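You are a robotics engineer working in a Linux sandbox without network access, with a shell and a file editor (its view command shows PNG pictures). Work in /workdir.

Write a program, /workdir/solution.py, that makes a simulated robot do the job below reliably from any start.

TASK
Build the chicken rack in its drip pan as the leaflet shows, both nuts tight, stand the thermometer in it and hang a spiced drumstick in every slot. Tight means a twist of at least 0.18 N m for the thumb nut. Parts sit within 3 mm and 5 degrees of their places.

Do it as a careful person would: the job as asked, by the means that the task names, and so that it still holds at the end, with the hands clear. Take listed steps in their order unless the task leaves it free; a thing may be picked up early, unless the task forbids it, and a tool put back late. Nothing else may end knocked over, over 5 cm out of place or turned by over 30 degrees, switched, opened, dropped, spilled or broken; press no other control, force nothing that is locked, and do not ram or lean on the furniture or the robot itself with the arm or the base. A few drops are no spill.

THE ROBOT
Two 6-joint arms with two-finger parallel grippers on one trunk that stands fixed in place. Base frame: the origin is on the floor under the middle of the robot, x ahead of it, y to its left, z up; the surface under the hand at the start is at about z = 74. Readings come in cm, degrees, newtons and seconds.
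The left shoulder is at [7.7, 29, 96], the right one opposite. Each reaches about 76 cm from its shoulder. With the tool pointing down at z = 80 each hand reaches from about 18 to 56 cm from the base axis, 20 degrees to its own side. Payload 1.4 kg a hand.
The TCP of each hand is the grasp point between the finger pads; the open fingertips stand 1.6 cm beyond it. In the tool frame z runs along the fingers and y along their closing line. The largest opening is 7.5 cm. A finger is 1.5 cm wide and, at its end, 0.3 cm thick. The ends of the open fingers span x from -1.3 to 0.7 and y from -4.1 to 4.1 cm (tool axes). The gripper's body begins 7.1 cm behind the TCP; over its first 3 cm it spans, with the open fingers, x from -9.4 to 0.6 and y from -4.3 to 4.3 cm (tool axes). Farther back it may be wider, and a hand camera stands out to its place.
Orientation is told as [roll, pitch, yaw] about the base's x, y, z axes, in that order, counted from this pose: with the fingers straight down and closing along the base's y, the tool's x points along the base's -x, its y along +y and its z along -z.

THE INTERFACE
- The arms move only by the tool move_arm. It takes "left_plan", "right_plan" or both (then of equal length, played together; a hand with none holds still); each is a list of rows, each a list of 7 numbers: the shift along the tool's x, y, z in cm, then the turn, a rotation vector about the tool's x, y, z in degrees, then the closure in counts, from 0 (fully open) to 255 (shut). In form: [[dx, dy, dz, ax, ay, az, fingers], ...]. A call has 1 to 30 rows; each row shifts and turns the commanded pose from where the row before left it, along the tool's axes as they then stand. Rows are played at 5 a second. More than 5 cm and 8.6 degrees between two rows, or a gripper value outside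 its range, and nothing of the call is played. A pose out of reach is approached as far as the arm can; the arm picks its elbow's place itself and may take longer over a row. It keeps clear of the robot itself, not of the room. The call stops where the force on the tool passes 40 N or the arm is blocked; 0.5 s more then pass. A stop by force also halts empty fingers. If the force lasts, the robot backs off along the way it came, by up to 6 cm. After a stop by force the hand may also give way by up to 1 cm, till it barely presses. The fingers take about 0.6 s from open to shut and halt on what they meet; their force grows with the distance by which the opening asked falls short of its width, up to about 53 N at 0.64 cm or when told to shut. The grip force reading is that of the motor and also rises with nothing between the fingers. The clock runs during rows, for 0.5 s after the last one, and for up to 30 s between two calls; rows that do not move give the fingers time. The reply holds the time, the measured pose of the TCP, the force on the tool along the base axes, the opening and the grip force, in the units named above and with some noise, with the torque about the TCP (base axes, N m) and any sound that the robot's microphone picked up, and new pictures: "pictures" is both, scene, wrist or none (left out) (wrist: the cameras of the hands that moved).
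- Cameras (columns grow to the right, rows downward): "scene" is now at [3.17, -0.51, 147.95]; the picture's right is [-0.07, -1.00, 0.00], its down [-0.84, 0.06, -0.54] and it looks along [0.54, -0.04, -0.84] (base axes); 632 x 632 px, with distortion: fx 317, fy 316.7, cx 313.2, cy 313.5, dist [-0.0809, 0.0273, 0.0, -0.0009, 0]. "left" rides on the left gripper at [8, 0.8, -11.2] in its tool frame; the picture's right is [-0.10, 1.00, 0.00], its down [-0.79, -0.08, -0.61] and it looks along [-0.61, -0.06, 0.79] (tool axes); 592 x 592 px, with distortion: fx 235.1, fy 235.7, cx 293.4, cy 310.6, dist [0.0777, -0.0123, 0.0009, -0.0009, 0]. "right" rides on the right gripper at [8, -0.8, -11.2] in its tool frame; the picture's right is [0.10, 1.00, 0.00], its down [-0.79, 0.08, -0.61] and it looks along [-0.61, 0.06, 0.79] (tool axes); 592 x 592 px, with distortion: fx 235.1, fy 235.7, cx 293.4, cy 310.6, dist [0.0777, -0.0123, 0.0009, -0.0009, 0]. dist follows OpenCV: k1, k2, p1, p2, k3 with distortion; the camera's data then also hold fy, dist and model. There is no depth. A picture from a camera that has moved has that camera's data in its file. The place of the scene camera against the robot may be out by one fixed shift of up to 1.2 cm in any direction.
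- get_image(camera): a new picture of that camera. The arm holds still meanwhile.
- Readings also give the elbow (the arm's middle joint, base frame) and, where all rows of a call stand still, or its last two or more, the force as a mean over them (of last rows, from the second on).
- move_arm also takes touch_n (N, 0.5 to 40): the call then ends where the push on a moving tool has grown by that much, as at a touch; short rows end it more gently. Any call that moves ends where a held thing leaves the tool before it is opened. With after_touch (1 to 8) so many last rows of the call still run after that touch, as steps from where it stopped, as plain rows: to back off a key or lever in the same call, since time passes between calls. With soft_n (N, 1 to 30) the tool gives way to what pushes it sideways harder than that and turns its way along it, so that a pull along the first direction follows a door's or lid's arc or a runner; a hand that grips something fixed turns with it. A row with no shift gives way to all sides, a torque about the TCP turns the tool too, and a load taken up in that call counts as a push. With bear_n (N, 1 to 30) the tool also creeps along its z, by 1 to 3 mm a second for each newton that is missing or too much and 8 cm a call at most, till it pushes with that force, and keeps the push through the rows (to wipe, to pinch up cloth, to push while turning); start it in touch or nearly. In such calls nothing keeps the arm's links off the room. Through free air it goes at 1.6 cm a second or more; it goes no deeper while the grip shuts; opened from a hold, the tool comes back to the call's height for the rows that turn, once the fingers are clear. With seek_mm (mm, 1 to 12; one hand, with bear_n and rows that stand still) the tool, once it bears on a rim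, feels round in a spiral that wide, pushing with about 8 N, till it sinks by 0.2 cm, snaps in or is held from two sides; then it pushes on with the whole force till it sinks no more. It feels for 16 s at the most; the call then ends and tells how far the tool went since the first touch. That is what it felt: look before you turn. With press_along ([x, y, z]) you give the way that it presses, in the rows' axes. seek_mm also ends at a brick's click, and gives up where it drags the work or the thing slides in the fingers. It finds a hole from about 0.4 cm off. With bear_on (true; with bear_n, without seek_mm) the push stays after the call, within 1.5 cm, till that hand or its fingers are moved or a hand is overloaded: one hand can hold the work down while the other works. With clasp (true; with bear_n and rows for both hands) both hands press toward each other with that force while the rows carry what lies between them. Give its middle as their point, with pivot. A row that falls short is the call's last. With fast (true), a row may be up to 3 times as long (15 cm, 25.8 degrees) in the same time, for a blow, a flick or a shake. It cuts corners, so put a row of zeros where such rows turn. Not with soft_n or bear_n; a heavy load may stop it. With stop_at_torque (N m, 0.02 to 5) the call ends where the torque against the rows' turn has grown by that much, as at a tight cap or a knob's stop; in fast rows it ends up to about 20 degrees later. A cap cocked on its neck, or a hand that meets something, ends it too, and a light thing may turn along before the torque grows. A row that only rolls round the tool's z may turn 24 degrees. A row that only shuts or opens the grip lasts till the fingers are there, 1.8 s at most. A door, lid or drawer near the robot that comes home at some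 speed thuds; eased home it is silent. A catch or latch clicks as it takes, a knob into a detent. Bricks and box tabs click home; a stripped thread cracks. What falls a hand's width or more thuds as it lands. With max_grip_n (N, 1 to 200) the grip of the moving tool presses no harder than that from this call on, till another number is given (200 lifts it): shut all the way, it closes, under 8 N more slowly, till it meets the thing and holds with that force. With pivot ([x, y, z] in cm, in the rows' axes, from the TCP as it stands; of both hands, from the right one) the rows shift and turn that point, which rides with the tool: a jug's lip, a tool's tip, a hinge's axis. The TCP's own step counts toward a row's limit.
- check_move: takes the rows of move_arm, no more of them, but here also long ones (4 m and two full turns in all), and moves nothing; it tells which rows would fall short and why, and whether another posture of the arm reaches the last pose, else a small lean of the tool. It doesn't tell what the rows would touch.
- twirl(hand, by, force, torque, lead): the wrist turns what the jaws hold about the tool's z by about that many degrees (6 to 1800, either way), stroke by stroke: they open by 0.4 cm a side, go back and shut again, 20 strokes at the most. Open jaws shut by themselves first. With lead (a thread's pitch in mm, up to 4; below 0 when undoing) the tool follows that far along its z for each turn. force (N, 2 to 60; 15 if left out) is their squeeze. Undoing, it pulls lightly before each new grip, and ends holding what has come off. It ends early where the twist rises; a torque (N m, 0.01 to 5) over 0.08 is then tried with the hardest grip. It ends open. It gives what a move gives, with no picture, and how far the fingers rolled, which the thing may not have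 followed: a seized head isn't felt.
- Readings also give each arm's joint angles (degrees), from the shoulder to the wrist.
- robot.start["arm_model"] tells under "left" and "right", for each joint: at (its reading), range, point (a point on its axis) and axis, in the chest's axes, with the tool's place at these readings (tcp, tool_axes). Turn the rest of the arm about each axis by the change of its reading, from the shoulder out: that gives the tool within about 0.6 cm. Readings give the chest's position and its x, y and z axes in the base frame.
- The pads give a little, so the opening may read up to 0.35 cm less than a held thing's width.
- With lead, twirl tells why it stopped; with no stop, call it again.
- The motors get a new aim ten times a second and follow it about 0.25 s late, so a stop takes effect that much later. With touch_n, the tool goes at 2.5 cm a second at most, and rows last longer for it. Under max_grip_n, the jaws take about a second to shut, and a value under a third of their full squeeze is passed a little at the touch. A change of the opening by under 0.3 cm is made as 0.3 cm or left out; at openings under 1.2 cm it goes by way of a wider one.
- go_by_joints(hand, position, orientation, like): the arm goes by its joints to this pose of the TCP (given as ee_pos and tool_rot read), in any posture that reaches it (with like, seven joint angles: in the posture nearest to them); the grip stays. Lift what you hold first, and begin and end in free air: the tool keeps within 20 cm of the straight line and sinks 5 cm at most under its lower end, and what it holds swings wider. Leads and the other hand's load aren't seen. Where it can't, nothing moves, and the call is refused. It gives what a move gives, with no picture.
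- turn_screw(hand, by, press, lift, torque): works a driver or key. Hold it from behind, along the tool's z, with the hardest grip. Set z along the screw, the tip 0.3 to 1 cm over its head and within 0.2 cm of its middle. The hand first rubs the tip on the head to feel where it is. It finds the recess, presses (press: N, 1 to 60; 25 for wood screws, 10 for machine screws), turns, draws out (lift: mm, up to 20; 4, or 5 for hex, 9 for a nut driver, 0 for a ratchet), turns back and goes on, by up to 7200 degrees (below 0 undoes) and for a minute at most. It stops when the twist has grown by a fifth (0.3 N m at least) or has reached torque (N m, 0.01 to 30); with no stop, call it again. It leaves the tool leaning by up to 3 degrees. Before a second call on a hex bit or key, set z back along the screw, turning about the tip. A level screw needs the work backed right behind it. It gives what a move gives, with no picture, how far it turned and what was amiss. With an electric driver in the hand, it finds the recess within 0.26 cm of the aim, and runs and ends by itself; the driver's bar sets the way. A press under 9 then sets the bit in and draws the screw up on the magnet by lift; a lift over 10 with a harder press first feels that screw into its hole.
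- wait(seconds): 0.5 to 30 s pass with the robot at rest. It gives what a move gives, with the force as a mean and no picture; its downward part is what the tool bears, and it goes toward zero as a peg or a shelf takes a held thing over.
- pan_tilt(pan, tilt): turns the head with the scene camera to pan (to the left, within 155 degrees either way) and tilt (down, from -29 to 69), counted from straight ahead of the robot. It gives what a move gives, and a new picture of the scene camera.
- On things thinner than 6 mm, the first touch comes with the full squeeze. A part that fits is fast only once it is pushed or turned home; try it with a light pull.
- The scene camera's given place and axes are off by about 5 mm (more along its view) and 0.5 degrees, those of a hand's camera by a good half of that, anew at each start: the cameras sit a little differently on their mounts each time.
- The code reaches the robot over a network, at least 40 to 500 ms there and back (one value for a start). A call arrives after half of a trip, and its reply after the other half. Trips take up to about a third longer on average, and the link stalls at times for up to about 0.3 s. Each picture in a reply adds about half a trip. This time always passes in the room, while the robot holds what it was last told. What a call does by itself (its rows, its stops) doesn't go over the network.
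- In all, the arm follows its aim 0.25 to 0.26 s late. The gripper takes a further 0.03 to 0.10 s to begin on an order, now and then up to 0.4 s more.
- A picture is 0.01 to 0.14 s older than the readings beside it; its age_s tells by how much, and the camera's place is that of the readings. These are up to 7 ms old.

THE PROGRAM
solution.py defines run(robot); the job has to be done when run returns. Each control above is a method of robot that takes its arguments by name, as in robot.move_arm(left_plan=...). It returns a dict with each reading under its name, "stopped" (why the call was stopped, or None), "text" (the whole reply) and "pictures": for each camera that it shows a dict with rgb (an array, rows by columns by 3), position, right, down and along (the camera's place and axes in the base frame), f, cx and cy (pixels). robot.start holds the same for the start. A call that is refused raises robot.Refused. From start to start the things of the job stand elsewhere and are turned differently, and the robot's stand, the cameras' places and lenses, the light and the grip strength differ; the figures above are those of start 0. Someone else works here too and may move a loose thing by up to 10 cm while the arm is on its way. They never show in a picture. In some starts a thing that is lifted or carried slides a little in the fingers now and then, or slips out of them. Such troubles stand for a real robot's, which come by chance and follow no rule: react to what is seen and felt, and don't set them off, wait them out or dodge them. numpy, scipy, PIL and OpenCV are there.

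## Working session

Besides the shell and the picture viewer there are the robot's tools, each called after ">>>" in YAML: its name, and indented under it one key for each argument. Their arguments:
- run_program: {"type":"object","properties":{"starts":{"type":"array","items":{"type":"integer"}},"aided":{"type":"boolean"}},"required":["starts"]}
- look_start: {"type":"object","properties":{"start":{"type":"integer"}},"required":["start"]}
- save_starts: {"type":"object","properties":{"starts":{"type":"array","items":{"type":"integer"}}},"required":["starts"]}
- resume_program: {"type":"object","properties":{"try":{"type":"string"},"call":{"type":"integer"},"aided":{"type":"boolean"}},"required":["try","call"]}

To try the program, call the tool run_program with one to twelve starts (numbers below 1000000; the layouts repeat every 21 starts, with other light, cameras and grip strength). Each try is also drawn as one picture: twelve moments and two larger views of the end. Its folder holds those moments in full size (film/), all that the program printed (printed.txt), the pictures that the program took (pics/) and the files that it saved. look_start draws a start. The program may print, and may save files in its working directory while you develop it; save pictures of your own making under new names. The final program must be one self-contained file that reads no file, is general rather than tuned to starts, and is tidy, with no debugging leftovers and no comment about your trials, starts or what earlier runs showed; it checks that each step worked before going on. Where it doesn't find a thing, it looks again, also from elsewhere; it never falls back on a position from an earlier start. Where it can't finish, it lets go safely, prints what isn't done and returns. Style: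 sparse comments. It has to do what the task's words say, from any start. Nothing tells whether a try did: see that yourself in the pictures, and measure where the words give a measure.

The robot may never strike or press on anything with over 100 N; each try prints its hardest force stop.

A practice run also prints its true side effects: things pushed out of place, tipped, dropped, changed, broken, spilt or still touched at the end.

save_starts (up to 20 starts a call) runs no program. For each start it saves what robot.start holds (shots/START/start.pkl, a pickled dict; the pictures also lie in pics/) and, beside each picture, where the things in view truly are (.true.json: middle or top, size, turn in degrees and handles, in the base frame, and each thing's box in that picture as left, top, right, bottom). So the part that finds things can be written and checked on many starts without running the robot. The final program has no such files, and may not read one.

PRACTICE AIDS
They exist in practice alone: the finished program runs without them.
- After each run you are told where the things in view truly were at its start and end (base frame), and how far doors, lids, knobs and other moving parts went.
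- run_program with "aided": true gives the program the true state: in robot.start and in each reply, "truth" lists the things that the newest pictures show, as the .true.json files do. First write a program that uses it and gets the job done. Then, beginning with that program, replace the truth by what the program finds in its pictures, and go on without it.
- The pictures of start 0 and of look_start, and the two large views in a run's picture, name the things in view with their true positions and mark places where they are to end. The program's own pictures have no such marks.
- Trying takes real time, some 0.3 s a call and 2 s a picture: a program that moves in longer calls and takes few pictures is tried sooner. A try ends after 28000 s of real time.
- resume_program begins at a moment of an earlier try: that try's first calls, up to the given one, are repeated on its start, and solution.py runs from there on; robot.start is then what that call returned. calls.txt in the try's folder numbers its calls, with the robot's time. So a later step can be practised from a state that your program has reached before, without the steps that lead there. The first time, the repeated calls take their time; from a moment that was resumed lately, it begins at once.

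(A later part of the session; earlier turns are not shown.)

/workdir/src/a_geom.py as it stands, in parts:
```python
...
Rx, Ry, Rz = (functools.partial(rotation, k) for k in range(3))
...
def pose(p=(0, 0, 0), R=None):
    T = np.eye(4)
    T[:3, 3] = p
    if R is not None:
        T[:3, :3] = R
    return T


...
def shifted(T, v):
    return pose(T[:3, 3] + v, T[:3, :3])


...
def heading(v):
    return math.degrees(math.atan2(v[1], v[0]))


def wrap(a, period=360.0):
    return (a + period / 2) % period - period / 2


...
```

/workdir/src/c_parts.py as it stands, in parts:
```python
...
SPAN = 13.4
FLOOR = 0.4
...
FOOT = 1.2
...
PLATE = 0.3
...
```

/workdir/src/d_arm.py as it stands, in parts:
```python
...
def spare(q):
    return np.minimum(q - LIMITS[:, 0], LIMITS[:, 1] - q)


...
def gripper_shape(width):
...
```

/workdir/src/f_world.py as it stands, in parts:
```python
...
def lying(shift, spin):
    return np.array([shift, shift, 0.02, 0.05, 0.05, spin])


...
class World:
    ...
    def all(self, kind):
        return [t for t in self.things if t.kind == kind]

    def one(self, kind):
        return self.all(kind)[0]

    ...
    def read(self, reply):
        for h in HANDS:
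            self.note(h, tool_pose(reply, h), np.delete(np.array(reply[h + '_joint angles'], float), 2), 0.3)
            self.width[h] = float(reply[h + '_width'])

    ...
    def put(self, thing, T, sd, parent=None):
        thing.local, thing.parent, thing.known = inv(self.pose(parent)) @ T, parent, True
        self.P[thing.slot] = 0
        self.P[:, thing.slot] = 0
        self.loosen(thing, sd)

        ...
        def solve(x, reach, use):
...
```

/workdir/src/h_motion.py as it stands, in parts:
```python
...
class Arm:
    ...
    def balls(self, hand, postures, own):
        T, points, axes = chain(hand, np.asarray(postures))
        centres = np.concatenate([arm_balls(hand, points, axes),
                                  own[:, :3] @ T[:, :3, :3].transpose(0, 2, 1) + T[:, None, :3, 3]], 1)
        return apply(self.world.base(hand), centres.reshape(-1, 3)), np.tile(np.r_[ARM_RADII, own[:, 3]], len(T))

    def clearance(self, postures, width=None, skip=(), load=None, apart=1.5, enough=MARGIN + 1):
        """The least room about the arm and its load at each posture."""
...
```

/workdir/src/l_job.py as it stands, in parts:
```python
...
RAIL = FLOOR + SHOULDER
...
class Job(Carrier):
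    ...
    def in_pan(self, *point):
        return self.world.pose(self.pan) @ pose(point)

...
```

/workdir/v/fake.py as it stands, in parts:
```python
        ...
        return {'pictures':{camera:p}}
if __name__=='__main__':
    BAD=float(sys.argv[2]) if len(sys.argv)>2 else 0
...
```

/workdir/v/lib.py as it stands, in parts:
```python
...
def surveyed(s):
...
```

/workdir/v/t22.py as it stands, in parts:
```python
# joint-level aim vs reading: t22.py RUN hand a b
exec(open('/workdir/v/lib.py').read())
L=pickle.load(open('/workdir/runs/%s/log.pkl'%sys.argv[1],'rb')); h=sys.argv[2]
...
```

View /workdir/v/a.png

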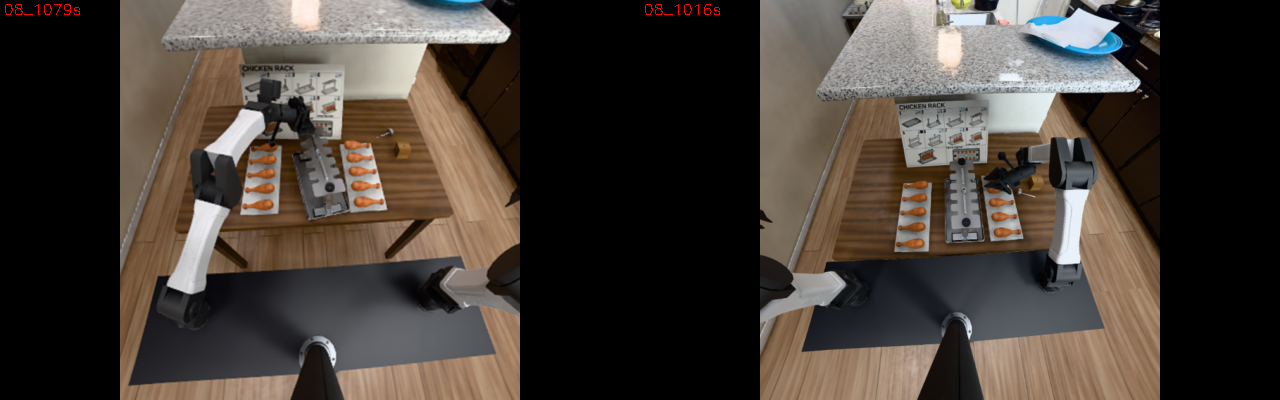

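```bash
cd /workdir && cat > v/t24.py <<'E'
exec(open('/workdir/v/lib.py').read())
def rack(j,w,x=None):
    if x: w.put(j.pan,shifted(j.pan.local,(x-j.pan.local[0,3])*X),lying(.1,.1))
    for t,e in zip(w.all('upright'),(1,-1)): w.put(t,j.in_pan(e*SPAN,0,FLOOR),lying(.1,.1),j.pan)
    w.put(w.one('rail'),j.in_pan(0,0,RAIL),lying(.1,.1),j.pan)
    w.put(w.one('brace'),j.in_pan(0,0,FLOOR+FOOT+.6),lying(.1,.1),j.pan)
    for t,e in zip(w.all('nut'),(1,-1)): w.put(t,j.in_pan(e*SPAN,0,RAIL+PLATE),lying(.1,.1),j.pan)
def rng_(free):
    if free.all(): return 360,0
    s,i=max((np.roll(free,-i).argmin()-1,i) for i in range(len(free))); return 2*s,2*i
if __name__=='__main__':
  for s in map(int,sys.argv[1:]):
    j,w=surveyed(s); x0=j.pan.local[0,3]
    print('layout',s,j.pan.local[:2,3],'%.0f'%heading(j.pan.local[:,0]),'edge %.1f'%(w.one('table').local[0,3]-35))
    for x in [x0]+[x for x in (50,48,46,44) if x<x0-.5]:
        rack(j,w,x); nut=w.all('nut')[0]; c=w.pose(nut)[:3,3]; out=[]
        for arm in j.arms.values():
            for tilt in range(16,70,4):
                z=Ry(-tilt)@-Z; grip=pose(1.2*Z-.9*z,np.c_[np.cross(Y,z),Y,z])
                Q=arm.solve(np.array([pose(c,R) for R in Rz(np.arange(0,360,2))])@grip)
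                free=(spare(Q)>[3,3,21,3,12,5]).all(1)
                if not free.any(): continue
                free[free]=arm.clearance(Q[free],4.2,[nut],apart=0,enough=1)>.3
                g=gripper_shape(4.2); keep=g.balls.copy(); g.balls=keep[keep[:,2]<-4]
                if free.any(): free[free]=arm.clearance(Q[free],4.2,[nut],apart=0,enough=2)>1.3
                g.balls=keep
                r,a=rng_(free); out.append((r,arm.hand[0],tilt,int(wrap(a))))
        print('   x %.0f'%x,sorted([(int(r),h,t,a) for r,h,t,a in out])[::-1][:5])
E
v/py v/t24.py 0 1 2 4 5 9 10 11 13 14 17
```

```text
layout 0 [50.11 -5.26] -3 edge 29.1
   x 50 [(46, 'r', 68, 32), (42, 'r', 64, 32), (40, 'r', 60, 32), (38, 'r', 56, 30), (36, 'l', 68, -74)]
   x 48 [(50, 'r', 68, 32), (48, 'r', 64, 32), (46, 'r', 60, 32), (44, 'r', 56, 30), (44, 'r', 44, 14)]
   x 46 [(72, 'r', 40, -12), (54, 'r', 68, 32), (54, 'r', 64, 32), (54, 'r', 44, 14), (50, 'r', 60, 32)]
   x 44 [(92, 'r', 40, -20), (74, 'r', 36, -12), (62, 'r', 44, 14), (58, 'r', 68, 32), (58, 'r', 64, 32)]
layout 1 [52.72 -4.35] -1 edge 28.5
   x 53 [(36, 'r', 68, 34), (32, 'r', 64, 34), (28, 'r', 60, 34), (24, 'r', 56, 32), (20, 'l', 68, -56)]
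   x 50 [(44, 'r', 68, 34), (42, 'r', 64, 34), (38, 'r', 60, 34), (36, 'r', 56, 32), (32, 'l', 68, -68)]
   x 48 [(50, 'r', 68, 34), (46, 'r', 64, 34), (44, 'r', 60, 34), (42, 'r', 56, 32), (42, 'r', 44, 14)]
   x 46 [(64, 'r', 40, -6), (54, 'r', 68, 34), (54, 'r', 44, 14), (52, 'r', 64, 34), (50, 'r', 60, 34)]
   x 44 [(86, 'r', 40, -16), (66, 'r', 36, -6), (62, 'r', 44, 14), (58, 'r', 68, 34), (56, 'r', 64, 34)]
layout 2 [38.31 -5.42] -2 edge 17.5
   x 38 [(132, 'r', 40, -46), (130, 'r', 36, -44), (126, 'r', 32, -42), (124, 'r', 28, -40), (116, 'r', 24, -34)]
layout 4 [35.51 -5.51] 10 edge 12.5
   x 36 [(120, 'r', 40, -44), (114, 'r', 36, -42), (110, 'r', 32, -40), (102, 'r', 28, -38), (102, 'l', 40, -78)]
layout 5 [52.24 -2.33] 0 edge 28.2
   x 52 [(38, 'r', 68, 34), (34, 'r', 64, 34), (34, 'l', 68, -68), (30, 'r', 60, 34), (28, 'l', 64, -62)]
   x 50 [(46, 'r', 68, 34), (42, 'r', 64, 34), (42, 'l', 68, -76), (38, 'r', 60, 34), (38, 'l', 64, -72)]
   x 48 [(50, 'r', 68, 34), (48, 'r', 64, 34), (48, 'l', 68, -82), (44, 'r', 60, 34), (44, 'l', 64, -78)]
   x 46 [(60, 'r', 40, -2), (54, 'r', 68, 34), (52, 'r', 64, 34), (52, 'l', 68, -86), (50, 'r', 60, 34)]
   x 44 [(82, 'r', 40, -12), (62, 'r', 36, -2), (60, 'r', 44, 16), (58, 'r', 68, 34), (58, 'r', 64, 34)]
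layout 9 [54.26 -5.82] -1 edge 33.8
   x 54 [(28, 'r', 68, 34), (22, 'r', 64, 34), (22, 'l', 68, -58), (16, 'r', 60, 34), (14, 'l', 64, -50)]
   x 50 [(40, 'r', 68, 34), (40, 'l', 68, -76), (38, 'r', 64, 34), (34, 'r', 60, 34), (34, 'l', 64, -70)]
   x 48 [(46, 'r', 68, 34), (46, 'l', 68, -82), (44, 'r', 64, 34), (42, 'l', 64, -78), (40, 'r', 60, 34)]
   x 46 [(56, 'r', 40, -4), (52, 'l', 68, -88), (50, 'r', 68, 34), (48, 'r', 64, 34), (48, 'r', 44, 14)]
   x 44 [(78, 'r', 40, -14), (58, 'r', 44, 14), (58, 'r', 36, -4), (56, 'l', 68, -92), (54, 'r', 68, 34)]
layout 10 [56.52 -2.56] 4 edge 33.9
   x 57 [(16, 'r', 68, 38), (16, 'l', 68, -46), (8, 'r', 64, 38), (-2, 'r', 60, -2)]
   x 50 [(46, 'l', 68, -76), (42, 'l', 64, -72), (40, 'r', 68, 38), (36, 'r', 64, 38), (36, 'l', 60, -66)]
   x 48 [(52, 'l', 68, -82), (48, 'l', 64, -78), (44, 'r', 68, 38), (44, 'l', 60, -74), (42, 'r', 64, 38)]
   x 46 [(56, 'l', 68, -86), (54, 'l', 64, -84), (50, 'r', 68, 38), (50, 'l', 60, -80), (48, 'r', 64, 38)]
   x 44 [(74, 'r', 40, -8), (62, 'l', 68, -92), (58, 'l', 64, -88), (56, 'l', 60, -86), (54, 'r', 68, 38)]
layout 11 [47.47 -2.95] -1 edge 24.6
   x 47 [(48, 'r', 68, 34), (46, 'r', 64, 34), (46, 'l', 68, -82), (44, 'r', 60, 34), (42, 'r', 56, 32)]
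   x 46 [(52, 'r', 68, 34), (50, 'r', 64, 34), (50, 'l', 68, -86), (48, 'r', 60, 34), (48, 'r', 44, 14)]
   x 44 [(72, 'r', 40, -8), (58, 'r', 44, 14), (56, 'r', 68, 34), (54, 'r', 64, 34), (54, 'l', 68, -90)]
layout 13 [49.58 -3.16] -0 edge 29.3
   x 50 [(48, 'r', 68, 34), (46, 'r', 64, 34), (46, 'r', 60, 32), (42, 'r', 56, 32), (38, 'r', 52, 32)]
   x 48 [(52, 'r', 68, 34), (52, 'r', 40, 0), (50, 'r', 64, 34), (50, 'r', 60, 32), (48, 'r', 44, 16)]
   x 46 [(78, 'r', 40, -12), (58, 'r', 44, 16), (56, 'r', 68, 34), (56, 'r', 64, 34), (56, 'r', 60, 32)]
   x 44 [(96, 'r', 40, -20), (82, 'r', 36, -12), (66, 'r', 44, 16), (60, 'r', 68, 34), (60, 'r', 64, 34)]
layout 14 [42.55 -1.22] -0 edge 17.9
   x 43 [(70, 'r', 40, -8), (66, 'l', 40, -64), (60, 'r', 68, 34), (60, 'l', 68, -94), (58, 'r', 64, 34)]
layout 17 [51.11 -4.33] -1 edge 27.8
   x 51 [(38, 'r', 68, 34), (34, 'r', 64, 34), (30, 'r', 60, 32), (28, 'l', 68, -64), (26, 'r', 56, 32)]
   x 50 [(40, 'r', 68, 34), (38, 'r', 64, 34), (36, 'r', 60, 32), (32, 'l', 68, -68), (30, 'r', 56, 32)]
   x 48 [(46, 'r', 68, 34), (42, 'r', 64, 34), (42, 'r', 60, 32), (40, 'l', 68, -76), (38, 'r', 56, 32)]
   x 46 [(50, 'r', 68, 34), (50, 'r', 40, 0), (48, 'r', 64, 34), (48, 'r', 60, 32), (46, 'l', 68, -82)]
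   x 44 [(76, 'r', 40, -12), (54, 'r', 68, 34), (54, 'r', 44, 16), (52, 'r', 64, 34), (52, 'r', 60, 32)]
```

```bash
cd /workdir && sed -n 1,130p src/f_world.py
```

```text
# ---------------------------------------------------------------- what is known of the room

PLAY_SD = np.array([0.06, 0.06, 0.07, 0.12, 0.12, 0.1])
SLACK = np.array([0.15, 0.08, 0.06, 0.07, 0.1, 0.08])
ARM_ERRORS = {
    'offset': (0, [1.0, 1.0, 1.0, 1.8, 1.8, 1.8]),
    'play': (0, PLAY_SD),
    'slack': (SLACK, 0.7 * SLACK),
    'sag': ([0, 0.04, 0.05, 0.5, 0.5, 0], [0, 0.04, 0.05, 0.3, 0.3, 0]),
    'base': (0, [0.5, 0.5, 0.4, 0.6, 0.6, 0.1]),
    'mount': (0, [0.2, 0.2, 0.35, 0.25, 0.25, 0.25]),
}
HEAD_SD = np.array([0.6, 0.6, 0.9, 0.5, 0.5, 0.5])
SURE = 0.75
PAD = (0, 0, 0.8)
ROUND = ('nut', 'thermometer', 'drumstick')
MASS = {'pan': 0, 'upright': 0.15, 'brace': 0.1, 'rail': 0.4, 'drumstick': 0.08, 'thermometer': 0.03, 'nut': 0.01}
BALANCE = {'upright': 4.5, 'drumstick': -1.9, 'thermometer': 3.3}


def twist(x):
    return pose(x[:3], turn(x[3:]))


def twist_of(T):
    return np.r_[T[:3, 3], turn_of(T)]


def adjoint(T):
    A = np.zeros((6, 6))
    A[:3, :3] = A[3:, 3:] = T[:3, :3]
    A[:3, 3:] = np.radians(np.cross(T[:3, 3], T[:3, :3].T).T)
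    return A


def tool_pose(reply, hand):
    roll, pitch, yaw = reply[hand + '_tool_rot']
    return pose(reply[hand + '_ee_pos'], Rz(yaw) @ Ry(pitch) @ Rx(roll) @ DOWN)


def lying(shift, spin):
    return np.array([shift, shift, 0.02, 0.05, 0.05, spin])


class Thing:
    def __init__(self, kind, slot):
        self.kind, self.shape, self.slot = kind, SHAPES[kind], slot
        self.local = np.eye(4)
        self.parent = None
        self.known = self.lost = self.done = False


class Match:
    """The edge points of one thing in one picture."""

    def __init__(self, thing, shape, points, relative, J):
        self.thing, self.shape, self.points, self.relative, self.J = thing, shape, points, relative, J
        self.share = self.firm = 0.0

    def linearise(self, view, x):
        M = self.relative @ twist(x)
        P = apply(M, self.points[:, :3])
        self.uv, D = view.slope(P)
        D = D @ M[:3, :3]
        piece = np.einsum('nij,nj->ni', D, self.points[:, 3:6])
        normal = unit(piece[:, ::-1] * [1, -1])
        outward = np.einsum('nij,nj->ni', D, self.points[:, 6:9])
        self.normal = normal * np.where((normal * outward).sum(1) < 0, -1, 1)[:, None]
        self.length = np.minimum(np.linalg.norm(piece, axis=1) / 4, 1)
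        self.flow = np.concatenate([D, np.radians(np.cross(self.points[:, None, :3], D))], 2)
        self.A = np.einsum('ni,nij->nj', self.normal, self.flow)
        self.noise = np.hypot(0.6, self.shape.rough * view.f[0] / P[:, 2])

    def spread(self, cov):
        return np.sqrt(np.maximum(np.einsum('ni,ij,nj->n', self.A, cov, self.A), 0))

    def measure(self, view, reach):
        """Normal equations for the pose; a common outward bias of the edges is left free."""
        reach = np.maximum(reach, 2.5 * self.noise)
        offset, clear = view.find_edges(self.uv, self.normal, self.points[:, 9], reach)
        scale = np.maximum(self.noise, reach / 3)
        weight = self.length * clear / (1 + (offset / scale / 1.5) ** 2) ** 2 / (1.3 * scale) ** 2
        self.good = (abs(offset) < 1.8 * self.noise) & (clear > 0.2)
        ways = self.length[:, None] * (self.normal @ circle(16)[:8, :2].T) ** 2
        self.share = self.length @ self.good / self.length.sum()
        self.firm = min(self.share, 0.1 + ((self.good @ ways + 0.7) / (ways.sum(0) + 0.7)).min())
        A = np.c_[self.A, 0.7 * self.noise]
        H, g = A.T @ (weight[:, None] * A), A.T @ (weight * offset)
        k = H[:6, 6] / (H[6, 6] + 1)
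        return H[:6, :6] - np.outer(k, H[6, :6]), g[:6] - k * g[6]


class World:
    """One Kalman filter over the errors of the arms and cameras and the poses of all things."""

    def __init__(self, start):
        self.size = 0
        self.rng = np.random.default_rng(0)
        self.slots = {(h, part): self.reserve() for h in HANDS for part in ARM_ERRORS}
        self.slots['head'] = self.reserve()
        counts = {'upright': 2, 'nut': 2, 'board': 2, 'drumstick': 2 * len(SLOTS)}
        self.things = [Thing(kind, self.reserve()) for kind in SHAPES for _ in range(counts.get(kind, 1))]
        self.x = np.zeros(self.size)
        sd = np.zeros(self.size)
        sd[self.slots['head']] = HEAD_SD
        self.q, self.told, self.width, self.mount = {}, {}, {}, {}
        self.side = {h: np.zeros(6) for h in HANDS}
        for h in HANDS:
            for part, prior in ARM_ERRORS.items():
                self.x[self.slots[h, part]], sd[self.slots[h, part]] = prior
        self.P = np.diag(sd ** 2)
        self.read(start)
        self.head = camera_pose(start['pictures']['scene'])
        for h in HANDS:
            self.mount[h] = inv(self.told[h]) @ camera_pose(start['pictures'][h])

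    def reserve(self):
        self.size += 6
        return slice(self.size - 6, self.size)

    def all(self, kind):
        return [t for t in self.things if t.kind == kind]

    def one(self, kind):
        return self.all(kind)[0]

    def held(self, hand):
        return next((t for t in self.things if t.known and t.parent == hand), None)
```

```bash
cd /workdir && sed -n 153,458p src/f_world.py
```

```text
    def torque(self, hand, q):
        load = self.held(hand)
        return weight_torque(hand, q) + (MASS[load.kind] * self.burden(hand, q) if load else 0)

    def burden(self, hand, q):
        """The joints' torques for each kilogram of what the hand holds."""
        load = self.held(hand)
        return force_torque(hand, q, -9.81 * Z, apply(load.local, BALANCE.get(load.kind, 0) * Z)) if load else np.zeros(6)

    def error(self, hand, part):
        return self.x[self.slots[hand, part]]

    def joint_error(self, hand, q, side=None):
        return (self.error(hand, 'offset') + self.error(hand, 'play') + self.error(hand, 'sag') * self.torque(hand, q)
                - self.error(hand, 'slack') * (self.side[hand] if side is None else side))

    def base(self, hand):
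        return pose(shoulder(hand)) @ twist(self.error(hand, 'base')) @ pose(-shoulder(hand))

    def joints(self, hand):
        return self.q[hand] + self.joint_error(hand, self.q[hand])

    def frame(self, what):
        """The pose of a thing, a hand or the room, and how it hangs on the state."""
        if isinstance(what, Thing):
            return self.attached(self.frame(what.parent), what.local, what.slot)
        J = np.zeros((6, self.size))
        if what is None:
            return np.eye(4), J
        q = self.joints(what)
        T = forward(what, q)
        own = np.kron(np.eye(2), T[:3, :3].T) @ jacobian(what, q, T[:3, 3])
        J[:, self.slots[what, 'offset']] = J[:, self.slots[what, 'play']] = own
        J[:, self.slots[what, 'sag']] = own * self.torque(what, q)
        J[:, self.slots[what, 'slack']] = -own * self.side[what]
        J[:, self.slots[what, 'base']] = adjoint(inv(T) @ pose(shoulder(what)))
        return self.base(what) @ T, J

    @staticmethod
    def attached(frame, local, slot):
        J = adjoint(inv(local)) @ frame[1]
        J[:, slot] += np.eye(6)
        return frame[0] @ local, J

    def camera(self, name):
        if name == 'scene':
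            i = self.slots['head']
            return self.attached(self.frame(None), self.head @ twist(self.x[i]), i)
        i = self.slots[name, 'mount']
        return self.attached(self.frame(name), self.mount[name] @ twist(self.x[i]), i)

    def pose(self, what):
        if isinstance(what, Thing):
            return self.pose(what.parent) @ what.local
        return np.eye(4) if what is None else self.base(what) @ forward(what, self.joints(what))

    def relative(self, thing, to):
        (T, J), (B, K) = self.frame(thing), self.frame(to)
        return inv(B) @ T, J - adjoint(inv(T) @ B) @ K

    def doubt(self, thing, to, point=(0, 0, 0)):
        """Standard deviations, in base axes, of where a point of the thing is against another frame."""
        J = self.pose(thing)[:3, :3] @ (adjoint(inv(pose(point))) @ self.relative(thing, to)[1])[:3]
        return np.sqrt(np.diag(J @ self.P @ J.T))

    def put(self, thing, T, sd, parent=None):
        thing.local, thing.parent, thing.known = inv(self.pose(parent)) @ T, parent, True
        self.P[thing.slot] = 0
        self.P[:, thing.slot] = 0
        self.loosen(thing, sd)

    def loosen(self, thing, sd, axes=np.eye(3), about=None):
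        """Adds doubt along and about the given axes, which stand at the thing's origin or at a given point."""
        T = self.pose(thing)
        A = adjoint(inv(T) @ pose(T[:3, 3] if about is None else about, axes)) * np.asarray(sd, float)
        self.P[thing.slot, thing.slot] += A @ A.T

    def hand_over(self, thing, parent):
        local, J = self.relative(thing, parent)
        self.P[thing.slot] = J @ self.P
        self.P[:, thing.slot] = self.P @ J.T
        thing.local, thing.parent = local, parent

    def respin(self, thing, spin):
        """Turns the frame of a thing that looks the same after that turn."""
        A = adjoint(inv(spin))
        self.P[thing.slot] = A @ self.P[thing.slot]
        self.P[:, thing.slot] = self.P[:, thing.slot] @ A.T
        thing.local = thing.local @ spin

    def assume(self, thing, miss, sd):
        """Takes it as measured that miss(the thing's pose in its parent) is zero."""
        r = np.asarray(miss(thing.local), float)
        J = np.zeros((len(r), self.size))
        J[:, thing.slot] = np.array([miss(thing.local @ twist(1e-3 * e)) - r for e in np.eye(6)]).T * 1e3
        K = self.P @ J.T @ np.linalg.inv(J @ self.P @ J.T + np.diag(np.square(sd)))
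        self.correct(-K @ r, K @ J @ self.P)

    def correct(self, change, gained):
        self.P -= (gained + gained.T) / 2
        self.x += change
        for t in self.things:
            t.local = t.local @ twist(change[t.slot])

    def state(self):
        return self.x.copy(), self.P.copy(), [t.local for t in self.things]

    def restore(self, state):
        self.x[:], self.P[:] = state[:2]
        for t, local in zip(self.things, state[2]):
            t.local = local

    def unsettle(self, thing, size, jump=0.0):
        """Allows for a slide of about that size in the fingers or on the ground, from a random start."""
        T, sd = pose(self.pose(thing)[:3, 3]), lying(1, min(40 / thing.shape.extent, 12)) * [1, 1, 0, 0, 0, 1]
        if thing.parent in HANDS:
            T, sd = self.pose(thing.parent) @ pose(PAD), np.array([1, 0.15, 1, 2, 12, 2])
            sd[3:] *= 2.5 if thing.kind in ROUND else 1
        elif thing.parent:
            sd = np.array([1, 1, 1, 4, 4, 4])
        own = inv(self.pose(thing)) @ T
        thing.local = thing.local @ twist(twist_of(own @ twist(self.rng.normal(size=6) * sd * jump) @ inv(own)))
        self.loosen(thing, sd * size, T[:3, :3], T[:3, 3])

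    def overlap(self, thing):
        """How deep the edges of a thing lie in other things."""
        P = apply(self.pose(thing), thing.shape.edges[:, :3])
        others = [t for t in self.things if t.known and thing not in (t, t.parent)]
        return -min(t.shape.distance(apply(inv(self.pose(t)), P), np.zeros(len(P))).min(initial=0) for t in others)

    def match(self, views, skip=(), search=True):
        """Fits the things to the pictures; gives the share of edges found for each one that is in sight."""
        sums = collections.defaultdict(lambda: np.zeros(2))
        for view in views:
            for m in self.see(view, skip, search):
                sums[m.thing] += math.sqrt(m.length.sum()) * np.array([m.firm, 1])
        return {thing: found / size for thing, (found, size) in sums.items() if size > 2.5}

    def follow(self, views, things, tries=(0.1, 0.1, 0.2, 0.2, 0.3, 0.3, 0.5, 0.5, 0.8, 0.8)):
        """Like match, but the given things may have slid, and are sought nearby if they fit badly."""
        for thing in things:
            self.unsettle(thing, 0.02)
        before, seen = self.state(), self.match(views)
        doubtful = [t for t in things if seen.get(t, 1) < SURE]
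        if doubtful:
            self.restore(before)
            self.match(views, doubtful)
        for thing in doubtful:
            before, others = self.state(), [t for t in self.things if t is not thing]
            best = self.match(views, others).get(thing, 0) + 0.06, self.state()
            sunk = self.overlap(thing) + 0.05
            for k, size in enumerate(tries):
                if best[0] < SURE + 0.04:
                    self.restore(before)
                    self.unsettle(thing, size, size * (k % 2))
                    self.match(views[::-1 if k % 2 else 1], others)
                    state = self.state()
                    score = self.match(views, others, False).get(thing, 0) - 0.05 * size - 0.7 * max(self.overlap(thing) - sunk, 0)
                    best = max(best, (score, state), key=lambda b: b[0])
            self.restore(best[1])
            seen[thing] = best[0]
        return seen

    def then(self, view):
        """The same room, with the arms as they stood for that picture."""
        past = copy.copy(self)
        past.q, past.side, past.width, past.head = view.readings
        return past

    def view(self, camera, picture):
        view = View(camera, picture)
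        if camera == 'scene':
            self.head = view.told
        else:
            self.note(camera, view.told @ inv(self.mount[camera]), self.q[camera], 0.1)
        view.readings = dict(self.q), dict(self.side), dict(self.width), self.head
        return view

    def hidden(self, camera, eye, P, but=None):
        out = self.behind_robot(camera, eye, P)
        for t in self.things:
            if t.known and t is not but:
                B = inv(self.pose(t))
                out |= t.shape.hides(apply(B, eye), apply(B, P))
        return out

    def behind_robot(self, camera, eye, P):
        out = STAND.hides(eye, P, 1.0 * (camera == 'scene'))
        for h in HANDS:
            T, (_, points, axes) = self.pose(h), chain(h, self.joints(h))
            grow = 0.1 if h == camera else 0.4
            out |= gripper_shape(round(self.width[h], 1)).hides(apply(inv(T), eye), apply(inv(T), P), grow)
            if h != camera:
                balls, D = arm_balls(h, points, axes) - eye, P - eye
                t = np.clip(balls @ D.T / (D * D).sum(1), 0, 1)
                out |= (np.linalg.norm(t[..., None] * D - balls[:, None], axis=2) < ARM_RADII[:, None]).any(0)
        return out

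    def matches(self, view, skip):
        C, K = self.camera(view.camera)
        found = []
        for t in self.things:
            if t.known and t not in skip and (t.kind != 'table' or view.camera == 'scene'):
                T, J = self.frame(t)
                M = inv(C) @ T
                E = t.shape.outline(inv(M)[:3, 3])
                E = E[view.inside(apply(M, E[:, :3]))]
                ends = view.project(apply(M, E[:, :3] + E[:, 3:6])) - view.project(apply(M, E[:, :3]))
                share = np.clip(np.linalg.norm(ends, axis=1) / 2.5, 1e-3, 1)
                E[:, 3:6] /= share[:, None]
                E = E[np.diff(np.floor(np.cumsum(share)), prepend=0) > 0]
                found.append(Match(t, t.shape, E, M, J - adjoint(inv(M)) @ K))
        if not found:
            return []
        hidden = self.hidden(view.camera, C[:3, 3], np.vstack([apply(C @ m.relative, m.points[:, :3]) for m in found]))
        for m, mask in zip(found, np.split(hidden, np.cumsum([len(m.points) for m in found]))):
            m.points = m.points[~mask]
        return [m for m in found if len(m.points) >= 8]

    def see_fingers(self, view):
        """Learns from the open fingers in the picture how a hand's camera sits on its mount."""
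        hand, i = view.camera, self.slots[view.camera, 'mount']
        mount, shape = self.mount[hand] @ twist(self.x[i]), gripper_shape(OPEN)
        J = np.zeros((6, self.size))
        J[:, i] = -adjoint(mount)
        match = Match(None, shape, np.c_[shape.edges[:, :9], shape.edges[:, 12]], inv(mount), J)
        self.fit(view, [match], 0.6)
        return match.firm

    def see(self, view, skip=(), search=True):
        matches = self.matches(view, skip)
        if matches:
            self.fit(view, matches, 0.4, search)
        return matches

    def fit(self, view, matches, enough, search=True):
        J = np.vstack([m.J for m in matches])
        jitter = []
        for m in matches:
            P = m.points[:, :3]
            shift = 0.3 * m.shape.rough + 0.15 * norm(apply(m.relative, P.mean(0))) / view.f[0]
            A = adjoint(pose(P.mean(0))) * np.repeat([shift, math.degrees(shift / (norm(P.std(0)) + 0.5))], 3)
            jitter.append(A @ A.T)
        S = J @ self.P @ J.T + block_diag(*jitter)
        blocks = [slice(6 * k, 6 * k + 6) for k in range(len(matches))]
        x, eye = np.zeros(len(S)), np.eye(len(S))

        def solve(x, reach, use):
            H, g = np.zeros_like(S), np.zeros(len(S))
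            for m, i in zip(matches, blocks):
                m.linearise(view, x[i])
                own, pull = m.measure(view, np.full(len(m.points), reach))
                if use(m):
                    H[i, i], g[i] = own, pull + own @ x[i]
            cov = np.linalg.solve(eye + S @ H, S)
            return cov @ g, cov, H

        # First the errors that shift the whole picture, then those of single things.
        x = self.search(view, matches, blocks, x, S) if search else x
        own = {m: self.P[m.thing.slot, m.thing.slot] if m.thing else S for m in matches}
        steady = [m for m in matches if not search or np.mean(m.spread(own[m])) < 3] or matches
        for reach in (6, 4, 3):
            x, cov, _ = solve(x, reach, lambda m: m in steady and (reach > 3 or m.share > 0.25))
        for m, i in zip(matches, blocks):
            if m not in steady:
                x = self.search(view, [m], [i], x, cov)
        for reach in (4, 3, 2.2):
            x, _, _ = solve(x, reach, lambda m: True)
        for reach in (2, 1.8):
            x, _, H = solve(x, reach, lambda m: m.firm > enough)
        if sum(m.length.sum() * (m.share - enough) for m in matches) > 0:
            G = self.P @ J.T
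            self.correct(G @ np.linalg.solve(S, x), G @ np.linalg.solve(eye + H @ S, H) @ G.T)
        else:
            for m in matches:
                m.firm = min(m.firm, enough)

    def search(self, view, matches, blocks, start, cov):
        """A random search, narrowing round by round, for the likely errors that lay the edges on the picture's."""
        values, vectors = np.linalg.eigh((cov + cov.T) / 2)
        root = vectors * np.sqrt(np.maximum(values, 0))
        for m, i in zip(matches, blocks):
            m.linearise(view, start[i])
        flow = np.vstack([m.flow @ root[i] for m, i in zip(matches, blocks)])
        pick = self.rng.permutation(len(flow))[:350]
        uv, normal, length, look = (np.concatenate(v)[pick] for v in zip(
            *[(m.uv, m.normal, m.length, m.points[:, 9]) for m in matches]))
        _, sizes, ways = np.linalg.svd(np.einsum('ni,nij->nj', normal, flow[pick]), full_matrices=False)
        sizes = sizes[:8] / math.sqrt(len(pick))
        sizes = sizes[sizes > 0.6]
        if not len(sizes):
            return start
        ways = ways[:len(sizes)]
        flow = (flow[pick] @ ways.T).reshape(-1, len(sizes))
        weights = (field_weights(normal, look) * (length / length.sum())[:, None]).astype(np.float32).ravel()
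        best = np.zeros((1, len(sizes)))
        for blur, step in ((5, 99), (5, 6), (2.5, 4), (2.5, 2), (1.2, 1.5), (1.2, 0.7)):
            blur = min(blur, 5 if sizes[0] > 5 else 2.5 if sizes[0] > 2 else 1.2)
            steps = self.rng.normal(size=(400, len(sizes))) * np.minimum(1.2, step / sizes / math.sqrt(len(sizes)))
            tries = np.r_[best, best[self.rng.integers(len(best), size=400)] + steps]
            seen = view.at(view.edge_field(blur), uv + (tries @ flow.T).reshape(len(tries), -1, 2))
            score = seen.reshape(len(tries), -1) @ weights - 0.004 * (tries ** 2).sum(1)
            best = tries[np.argsort(-score)[:12]]
        return start + root @ ways.T @ best[0]
```

```bash
cd /workdir && cat src/g_find.py; sed -n 1,173p src/c_parts.py
```

```text
# ---------------------------------------------------------------- finding things

# For each kind: its colour, the turn after which it looks the same, and the ways in which it can lie.
KINDS = {
    'table': (None, 0, [pose()]),
    'leaflet': ('grey', 60, [pose()]),
    'board': ('laden', 180, [pose()]),
    'drumstick': ('orange', 360, [pose(1.9 * Z, Rx(96))]),
    'pan': ('grey', 180, [pose()]),
    'rail': ('grey', 180, [pose()]),
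    'brace': ('grey', 180, [pose(0.6 * Z)]),
    'upright': ('grey', 180, [pose(), pose(1.4 * Z, Ry(91.3)), pose(1.4 * Z, Ry(-91.3))]),
    'block': ('pine', 90, [pose()]),
    'thermometer': ('grey', 360, [pose(1.8 * Z, Rx(90)), pose(1.1 * Z, Rx(77)), pose(4.15 * Z, Rx(180))]),
    'nut': ('black', 0, [pose(), pose(1.8 * Z, Rx(180))]),
}
ALIKE = {'grey': ('grey', 'laden', 'orange', 'black'), 'black': ('black', 'grey'), 'orange': ('orange',),
         'laden': ('laden',), 'pine': ('laden', 'orange', 'grey')}


class Template:
    """Points on, just inside and just outside the outline of a shape in one picture."""

    def __init__(self, shape, T, view, C, count):
        self.view, self.to_camera, self.origin = view, inv(C), T[:3, 3]
        eye = apply(inv(T), C[:3, 3])
        E = shape.outline(eye)
        total = np.cumsum(np.linalg.norm(E[:, 3:6], axis=1))
        E = E[np.searchsorted(total, (np.arange(count) + 0.5) / count * total[-1])]
        P = E[:, :3]
        across = unit(np.cross(E[:, 3:6], eye - P))
        across *= np.where((across * E[:, 6:9]).sum(1) < 0, -1, 1)[:, None]
        middles = (P + np.roll(P, count // 3, 0))[::2] / 2
        probes = np.r_[P + 0.6 * across, P - 1.0 * across, P - 0.5 * across, middles]
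        on = np.split(shape.hides(eye, 3 * probes - 2 * eye), [count, 2 * count, 3 * count])
        inner = P - np.select(on[1:3], [0.5, 0.3], 0.16)[:, None] * across
        self.inner, self.outer = apply(T, np.r_[inner[~on[0]], middles[on[3]]]), apply(T, probes[:count][~on[0]])
        seen = ~shape.hides(eye, P)
        self.edges = apply(T, P[seen])
        uv, along, outward = (view.project(apply(inv(C) @ T, P + d)) for d in (0, E[:, 3:6], 0.1 * across))
        normal = unit((along - uv)[:, ::-1] * [1, -1])
        self.weights = field_weights(normal * np.sign((normal * (outward - uv)).sum(1))[:, None], E[:, 9])[seen]

    def trim(self, world, thing):
        """Drops the points that are out of sight; gives the share that is left."""
        P = np.r_[self.inner, self.outer, self.edges]
        seen = self.view.inside(apply(self.to_camera, P))
        seen &= ~world.hidden(self.view.camera, inv(self.to_camera)[:3, 3], np.maximum(P, [-999, -999, TABLE + 0.7]), thing)
        a, b, c = np.split(seen, [len(self.inner), len(P) - len(self.edges)])
        self.inner, self.outer, self.edges, self.weights = self.inner[a], self.outer[b], self.edges[c], self.weights[c]
        return min(a.mean(), b.mean(), c.mean())

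    def read(self, image, points, moves):
        """The picture's values at the points, for each move (x, y, turn) of the shape."""
        c, s = np.cos(np.radians(moves[:, 2:])), np.sin(np.radians(moves[:, 2:]))
        x, y, z = (points - self.origin).T
        P = np.stack([c * x - s * y + moves[:, :1], s * x + c * y + moves[:, 1:2], z + 0 * c], -1)
        return self.view.at(image, self.view.project(apply(self.to_camera, P + self.origin).astype(np.float32)))

    def contrast(self, image, moves):
        return self.read(image, self.inner, moves).mean(1) - self.read(image, self.outer, moves).mean(1)

    def sharpness(self, blur, moves):
        return (self.read(self.view.edge_field(blur), self.edges, moves) * self.weights).sum(2).mean(1)


def ground(world, P):
    """The height of the table, a board or the pan's floor under each point."""
    height = np.full(len(P), TABLE)
    for t in world.all('board') + world.all('pan'):
        if t.known:
            over = t.shape.distance(apply(inv(world.pose(t)), P) * [1, 1, 0] + 0.15 * Z) < 0
            height[over] = TABLE + (BOARD if t.kind == 'board' else FLOOR)
    return height


def on_table(world, P, inset=0.0):
    table = world.one('table')
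    return (abs(apply(inv(table.local), P))[:, :2] < np.array(TABLE_HALF) - inset).all(1) | (not table.known)


def spots(world, centre, radius, step):
    line = np.arange(-radius, radius + 0.1, step)
    P = np.stack(np.meshgrid(line, line, [0]), -1).reshape(-1, 3)
    P = P[np.linalg.norm(P, axis=1) <= radius] + [*centre[:2], TABLE]
    return P[on_table(world, P)]


class Finder:
    """Searches one picture for a thing that lies on the table."""

    def __init__(self, world, view, thing):
        self.world, self.view, self.thing = world.then(view), view, thing
        self.camera = self.world.camera(view.camera)[0]
        self.colour, self.period, self.rests = KINDS[thing.kind]
        self.step, self.turn = 1.0 if thing.shape.extent > 17 else 0.6, min(20, 90 / thing.shape.extent)
        self.image = self.unexplained() if self.colour else None

    def unexplained(self):
        """The map of the thing's colour, toned down where the robot or another thing accounts for it."""
        world, view = self.world, self.view
        mask = np.zeros(view.rgb.shape[:2], np.uint8)
        bodies = [(t.shape.solids[self.colour == 'black' and t.kind == 'pan':], world.pose(t)) for t in world.things
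                  if t.known and t is not self.thing and (t.kind == 'leaflet' or KINDS[t.kind][0] in ALIKE[self.colour])]
        bodies += [(gripper_shape(round(world.width[h], 1)).solids, world.pose(h)) for h in HANDS]
        for solids, T in bodies + [(STAND.solids, pose())]:
            for *_, corners in solids:
                t = np.linspace(0, 1, 9 if np.ptp(corners) > 20 else 1)[:, None, None, None]
                P = apply(inv(self.camera) @ T, (corners + t * (corners[:8, None] - corners)).reshape(-1, 3))
                P = P[P[:, 2] > 0.5 * abs(P[:, :2]).max(1)]
                if len(P):
                    hull = cv2.convexHull(view.project(P).round().astype(np.int32))
                    cv2.fillConvexPoly(mask, hull, 1)
                    cv2.polylines(mask, [hull], True, 1, 2)
        return np.where(mask, 0.2 * view.colour(self.colour), view.colour(self.colour))

    def guesses(self, grid, fallen, by_edges):
        """Rough poses with their scores."""
        grid, found = grid[self.view.inside(apply(inv(self.camera), grid), -20)], []
        for rest in self.rests[:None if fallen else 1] if len(grid) else ():
            for yaw in np.arange(-self.period / 2, self.period / 2 + 0.1, self.turn):
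                T = pose(grid.mean(0), Rz(yaw)) @ rest
                template = Template(self.thing.shape, T, self.view, self.camera, 48)
                moves = grid - grid.mean(0)
                if by_edges:
                    scores = template.sharpness(2.5, moves)
                else:
                    moves = moves[template.read(self.image, template.inner[-2:], moves).max(1) > 0.15]
                    moves = moves[template.read(self.image, template.inner[::7], moves).mean(1) > 0.3]
                    scores = template.contrast(self.image, moves) + template.sharpness(2.5, moves)
                for _ in range(12 if len(moves) else 0):
                    best = scores.argmax()
                    found.append((scores[best], shifted(T, moves[best])))
                    scores[np.linalg.norm(moves - moves[best], axis=1) < 2] = -1
        return found


def distinct(found, count):
    picked = []
    for score, T in sorted(found, key=lambda f: -f[0]):
        if score > 0 and len(picked) < count and all(norm(gap(T, U) * np.repeat([1, 0.05], 3)) > 2 for _, U in picked):
            picked.append((score, T))
    return picked


def find(world, views, thing, centre, radius, fallen=False, count=8):
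    """The likeliest poses of a thing, judged in all the pictures together, with their scores, best first."""
    finders = [Finder(world, view, thing) for view in views]
    first, found = finders[0], []
    grid = spots(world, centre, radius, first.step)
    modes = [True] if first.image is None else [False, True] if fallen and radius < 16 else [False]
    guesses = [g for f in finders for by_edges in modes for g in distinct(f.guesses(grid, fallen, by_edges), count)]
    for _, T in distinct(guesses, 3 * count):
        T = shifted(T, (ground(world, T[None, :3, 3])[0] - TABLE) * Z * bool(MASS.get(thing.kind)))
        judges = []
        for f in finders:
            template = Template(thing.shape, T, f.view, f.camera, 110)
            pixels = f.view.f[0] / norm(f.camera[:3, 3] - T[:3, 3])
            weight = template.trim(f.world, thing) ** 2 * min(1, pixels * thing.shape.extent / 20)
            judges += [(f, template, weight, pixels)] * bool(weight > 0.03)
        best, scores = np.zeros(3), np.zeros(1)
        for scale in (0.8, 0.5, 0.25, 0.1) if judges else ():
            moves = best + world.rng.normal(size=(50, 3)) * [first.step, first.step, 0.7 * min(first.turn, first.period)] * scale
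            moves[0], scores = best, 0
            for f, template, weight, pixels in judges:
                sharpness = template.sharpness(2.5 if scale * pixels > 2 else 1.2, moves)
                scores += weight * (1.4 * sharpness + 0.6 * (sharpness if f.image is None else template.contrast(f.image, moves)))
            best = moves[scores.argmax()]
        found.append((scores.max() / (sum(j[2] for j in judges) + 0.2),
                      pose(T[:3, 3] + [best[0], best[1], 0], Rz(best[2]) @ T[:3, :3])))
    return distinct(found, 3 * count)


# ---------------------------------------------------------------- the parts

SPAN = 13.4
FLOOR = 0.4
SEAT = 1.1
FOOT = 1.2
CHEEK = 2.2
SHOULDER = 14.8
STUD_TOP = 16.4
PLATE = 0.3
SLOTS = [4.6 * k for k in range(-2, 3)]
SLOT_END = 2.5
BOARD = 0.8
TABLE_HALF = (35, 52)
KNOB = 4.95
SHANK = 2.9
DRUM_PROFILE = np.array([
    (0, 0), (.73, .12), (1.2, .45), (1.63, 1), (1.87, 1.8), (1.92, 2.8), (1.88, 4), (1.67, 5), (1.32, 6), (.99, 7),
    (.69, 8), (.62, 8.8), (.62, 9.6), (.68, 10.15), (1.02, 10.3), (1.13, 10.6), (1.05, 11), (.7, 11.35), (0, 11.5),
]) - [0, 5.75]


def mirrored(half):
    return half + [(-x, -y) for x, y in half]


def pan_shape():
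    s = Shape()
    s.face(mirrored(arc(14.85, 6.85, 1.15, 0, 90) + arc(-14.85, 6.85, 1.15, 90, 180)), 2.0, 1, METAL)
    s.block(-15.8, 15.8, -7.8, 7.8, 0, FLOOR - 0.05)
    for a in (1, -1):
        s.block(a * 15.6, a * 15.9, -7.3, 7.3, 0, 2.03)
        s.block(-15.3, 15.3, a * 7.6, a * 7.9, 0, 2.03)
        for b in (1, -1):
            s.box(a * SPAN - 1.8, a * SPAN + 1.8, b * 5.08, b * 5.44, FLOOR, SEAT, DARK)
            for c in (1, -1):
                s.box(a * SPAN + c * 1.48, a * SPAN + c * 1.82, b * 1.48, b * 5.42, FLOOR, SEAT, DARK)
        s.beads((-14.9, a * 6.9, 1), (14.9, a * 6.9, 1), 16, 1)
        s.beads((a * 14.9, -5, 1), (a * 14.9, 5, 1), 6, 1)
    inside = s.distance(s.edges[:, :3] + 0.1 * s.edges[:, 6:9] - 0.1 * s.edges[:, 11:12] * Z) < 0
    by_wall = (s.edges[:, 12] == DARK) & (abs(s.edges[:, 0]) > SPAN + 1.75)
    s.edges = s.edges[~inside & ~by_wall]
    return s


def upright_shape():
    s = Shape(0.3)
    s.plate(-1.4, 1.4, -5, 5, 0, FOOT)
    s.plate(-1.1, 1.1, -2, 2, SHOULDER - 0.4, SHOULDER)
    s.corners(rectangle(-0.5, 0.5, -1.1, 1.1), CHEEK, SHOULDER - 0.4, METAL)
    s.block(-0.5, 0.5, -1.1, 1.1, FOOT, SHOULDER - 0.4)
    s.cylinder(0.25, SHOULDER, STUD_TOP, ANY)
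    s.beads((0, 0, 15.2), (0, 0, 16.1), 2, 0.3)
    for a in (1, -1):
        for b in (1, -1):
            s.plate(a * 0.5, a * 1.4, b * 0.7, b * 1.1, FOOT, CHEEK, ANY)
        s.beads((a * 0.85, -4.5, 0.6), (a * 0.85, 4.5, 0.6), 9, 0.6)
        s.beads((0, a * 0.6, 2), (0, a * 0.6, 14), 10, 0.6)
        s.beads((a * 0.8, -1.7, 14.6), (a * 0.8, 1.7, 14.6), 3, 0.3)
    return s


def brace_shape():
    s = Shape(0.3, 0.03)
    s.plate(-12.85, 12.85, -0.6, 0.6, -0.6, 0.6)
    s.beads((-12.25, 0, 0), (12.25, 0, 0), 25, 0.6)
    return s


def rail_shape():
    s = Shape(0.3)
    half = arc(14.2, 4.2, 0.8, 0, 90)
    for x in SLOTS[::-1]:
        half += [(x + 1.2, 5), (x + 0.79, 4.3)] + arc(x + 0.3, SLOT_END + 0.5, 0.49, 0, -90)
        half += arc(x - 0.3, SLOT_END + 0.5, 0.49, -90, -180) + [(x - 0.79, 4.3), (x - 1.2, 5)]
    half += arc(-14.2, 4.2, 0.8, 90, 180)
    ends = [-15] + [x + d for x in SLOTS for d in (-0.85, 0.85)] + [15]
    for x0, x1 in zip(ends[::2], ends[1::2]):
        tooth = rectangle(x0, x1, -4.2, 4.2) + rectangle(x0 + 0.7, x1 - 0.7, -5, 5)
        s.solid([(x, y, z) for x, y in tooth for z in (0, PLATE)])
    s.block(-11, 11, -SLOT_END, SLOT_END, 0, PLATE)
    s.cylinder(1.0, PLATE, 2.0, ANY)
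    for z, up in ((PLATE, 1), (0, -1)):
        s.face(mirrored(half), z, up, METAL)
        for a in (1, -1):
            s.ring(a * SPAN, 0.35, z, -1, up, METAL)
    for a in (1, -1):
        s.plate(a * 2, a * 10, -0.4, 0.4, PLATE, 1.7, ANY)
    for y in (-4.8, -2.4, 0, 2.4, 4.8):
        s.beads((-14.8, y, 0.2), (14.8, y, 0.2), 16, 0.2)
    return s


def nut_shape():
    s = Shape(0.25)
    s.cylinder(1.46, 0.72, 1.8, DARK, RIM)
    s.cylinder(0.85, 0, 0.72, ANY)
    s.ring(0, 0.32, 1.8, 1, 1, DARK)
    s.beads((0, 0, 0.6), (0, 0, 0.6), 1, 0.6)
    s.balls = np.vstack([s.balls, np.c_[0.9 * circle(8) + 1.2 * Z, np.full(8, 0.55)]])
    return s


def thermometer_shape():
    s = Shape(0.3)
    s.cylinder(1.8, 2.95, 4.15, METAL, RIM)
    s.lathe([(0.17, z) for z in np.linspace(-3.7, 2.9, 18)], METAL)
    s.round_solid([(0.15, -4.15), (0.15, 2.95)], 6)
    s.beads((0, 0, -4), (0, 0, 2), 8, 0.17)
    s.balls = np.vstack([s.balls, np.c_[1.2 * circle(8) + 3.55 * Z, np.full(8, 0.6)]])
    return s


def drumstick_shape():
    s = Shape(rough=0.1)
    n = len(DRUM_PROFILE)
    s.lathe(np.c_[tuple(np.interp(np.arange(0, n - 0.9, 0.5), range(n), v) for v in DRUM_PROFILE.T)], ORANGE)
    for part in ([1, 3, 4, 6, 7, 10], [10, 13], [14, 15, 16, 17]):
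        s.round_solid(DRUM_PROFILE[part] * [0.9 if len(part) == 2 else 0.97, 1], 8)
    for z, r in ((-3.9, 1.9), (-1.9, 1.9), (0, 1.4), (1.4, 1.0), (2.6, 0.65), (3.7, 0.62)):
        s.beads((0, 0, z), (0, 0, z), 1, r)
    s.balls = np.vstack([s.balls, np.c_[0.65 * circle(6) + 5.0 * Z, np.full(6, 0.5)]])
    return s


def board_shape():
    s = Shape(0.7, 0.04)
    s.plate(-16.75, 16.75, -7, 7, 0, BOARD, BRIGHT)
    return s


def block_shape():
    s = Shape(0.5, 0.03)
    s.face(rectangle(-2.5, 2.5, -2.5, 2.5), 0, -1, ANY, RIM)
    s.corners(rectangle(-2.5, 2.5, -2.5, 2.5), 0, 5.5, ANY)
    s.plate(-2.5, 2.5, -2.5, 2.5, 0, 5.5, BRIGHT)
    return s


def leaflet_shape():
    s = Shape(1.0, 0.06)
    up, front = Ry(-60) @ X, Ry(-60) @ Z
    a, b = np.array([0, 21, 0.45]), np.array([0, -21, 0.45])
    s.edge(a, b, -up, front, BRIGHT, FACE)
    s.edge(a, a + 30 * up, Y, front, BRIGHT, FACE)
    s.edge(b, b + 30 * up, -Y, front, BRIGHT, FACE)
    s.solid([p + d for p in (a, b) for d in (0 * X, 30 * up, 16 * X)])
    return s


def table_shape():
    """The table top, with the counter that overhangs its far side."""
    s = Shape(1.5, 0.3)
    s.face(rectangle(-35, 35, -52, 52), 0, 1, ANY)
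    s.edges = s.edges[(abs(s.edges[:, 0]) < 32) | (abs(s.edges[:, 1]) < 49)]
    s.block(-35, 35, -52, 52, -3, 0)
    s.block(9, 60, -80, 80, 38, 45)
    return s


def stand_shape():
    s = Shape()
    s.block(-15, 15.3, -40.3, 40.3, 70, 91)
    s.block(-4, 3, -4, 4, 90, 135)
    return s


SHAPES = {'pan': pan_shape(), 'upright': upright_shape(), 'brace': brace_shape(), 'rail': rail_shape(),
          'nut': nut_shape(), 'thermometer': thermometer_shape(), 'drumstick': drumstick_shape(),
          'board': board_shape(), 'block': block_shape(), 'leaflet': leaflet_shape(), 'table': table_shape()}
STAND = stand_shape()
```

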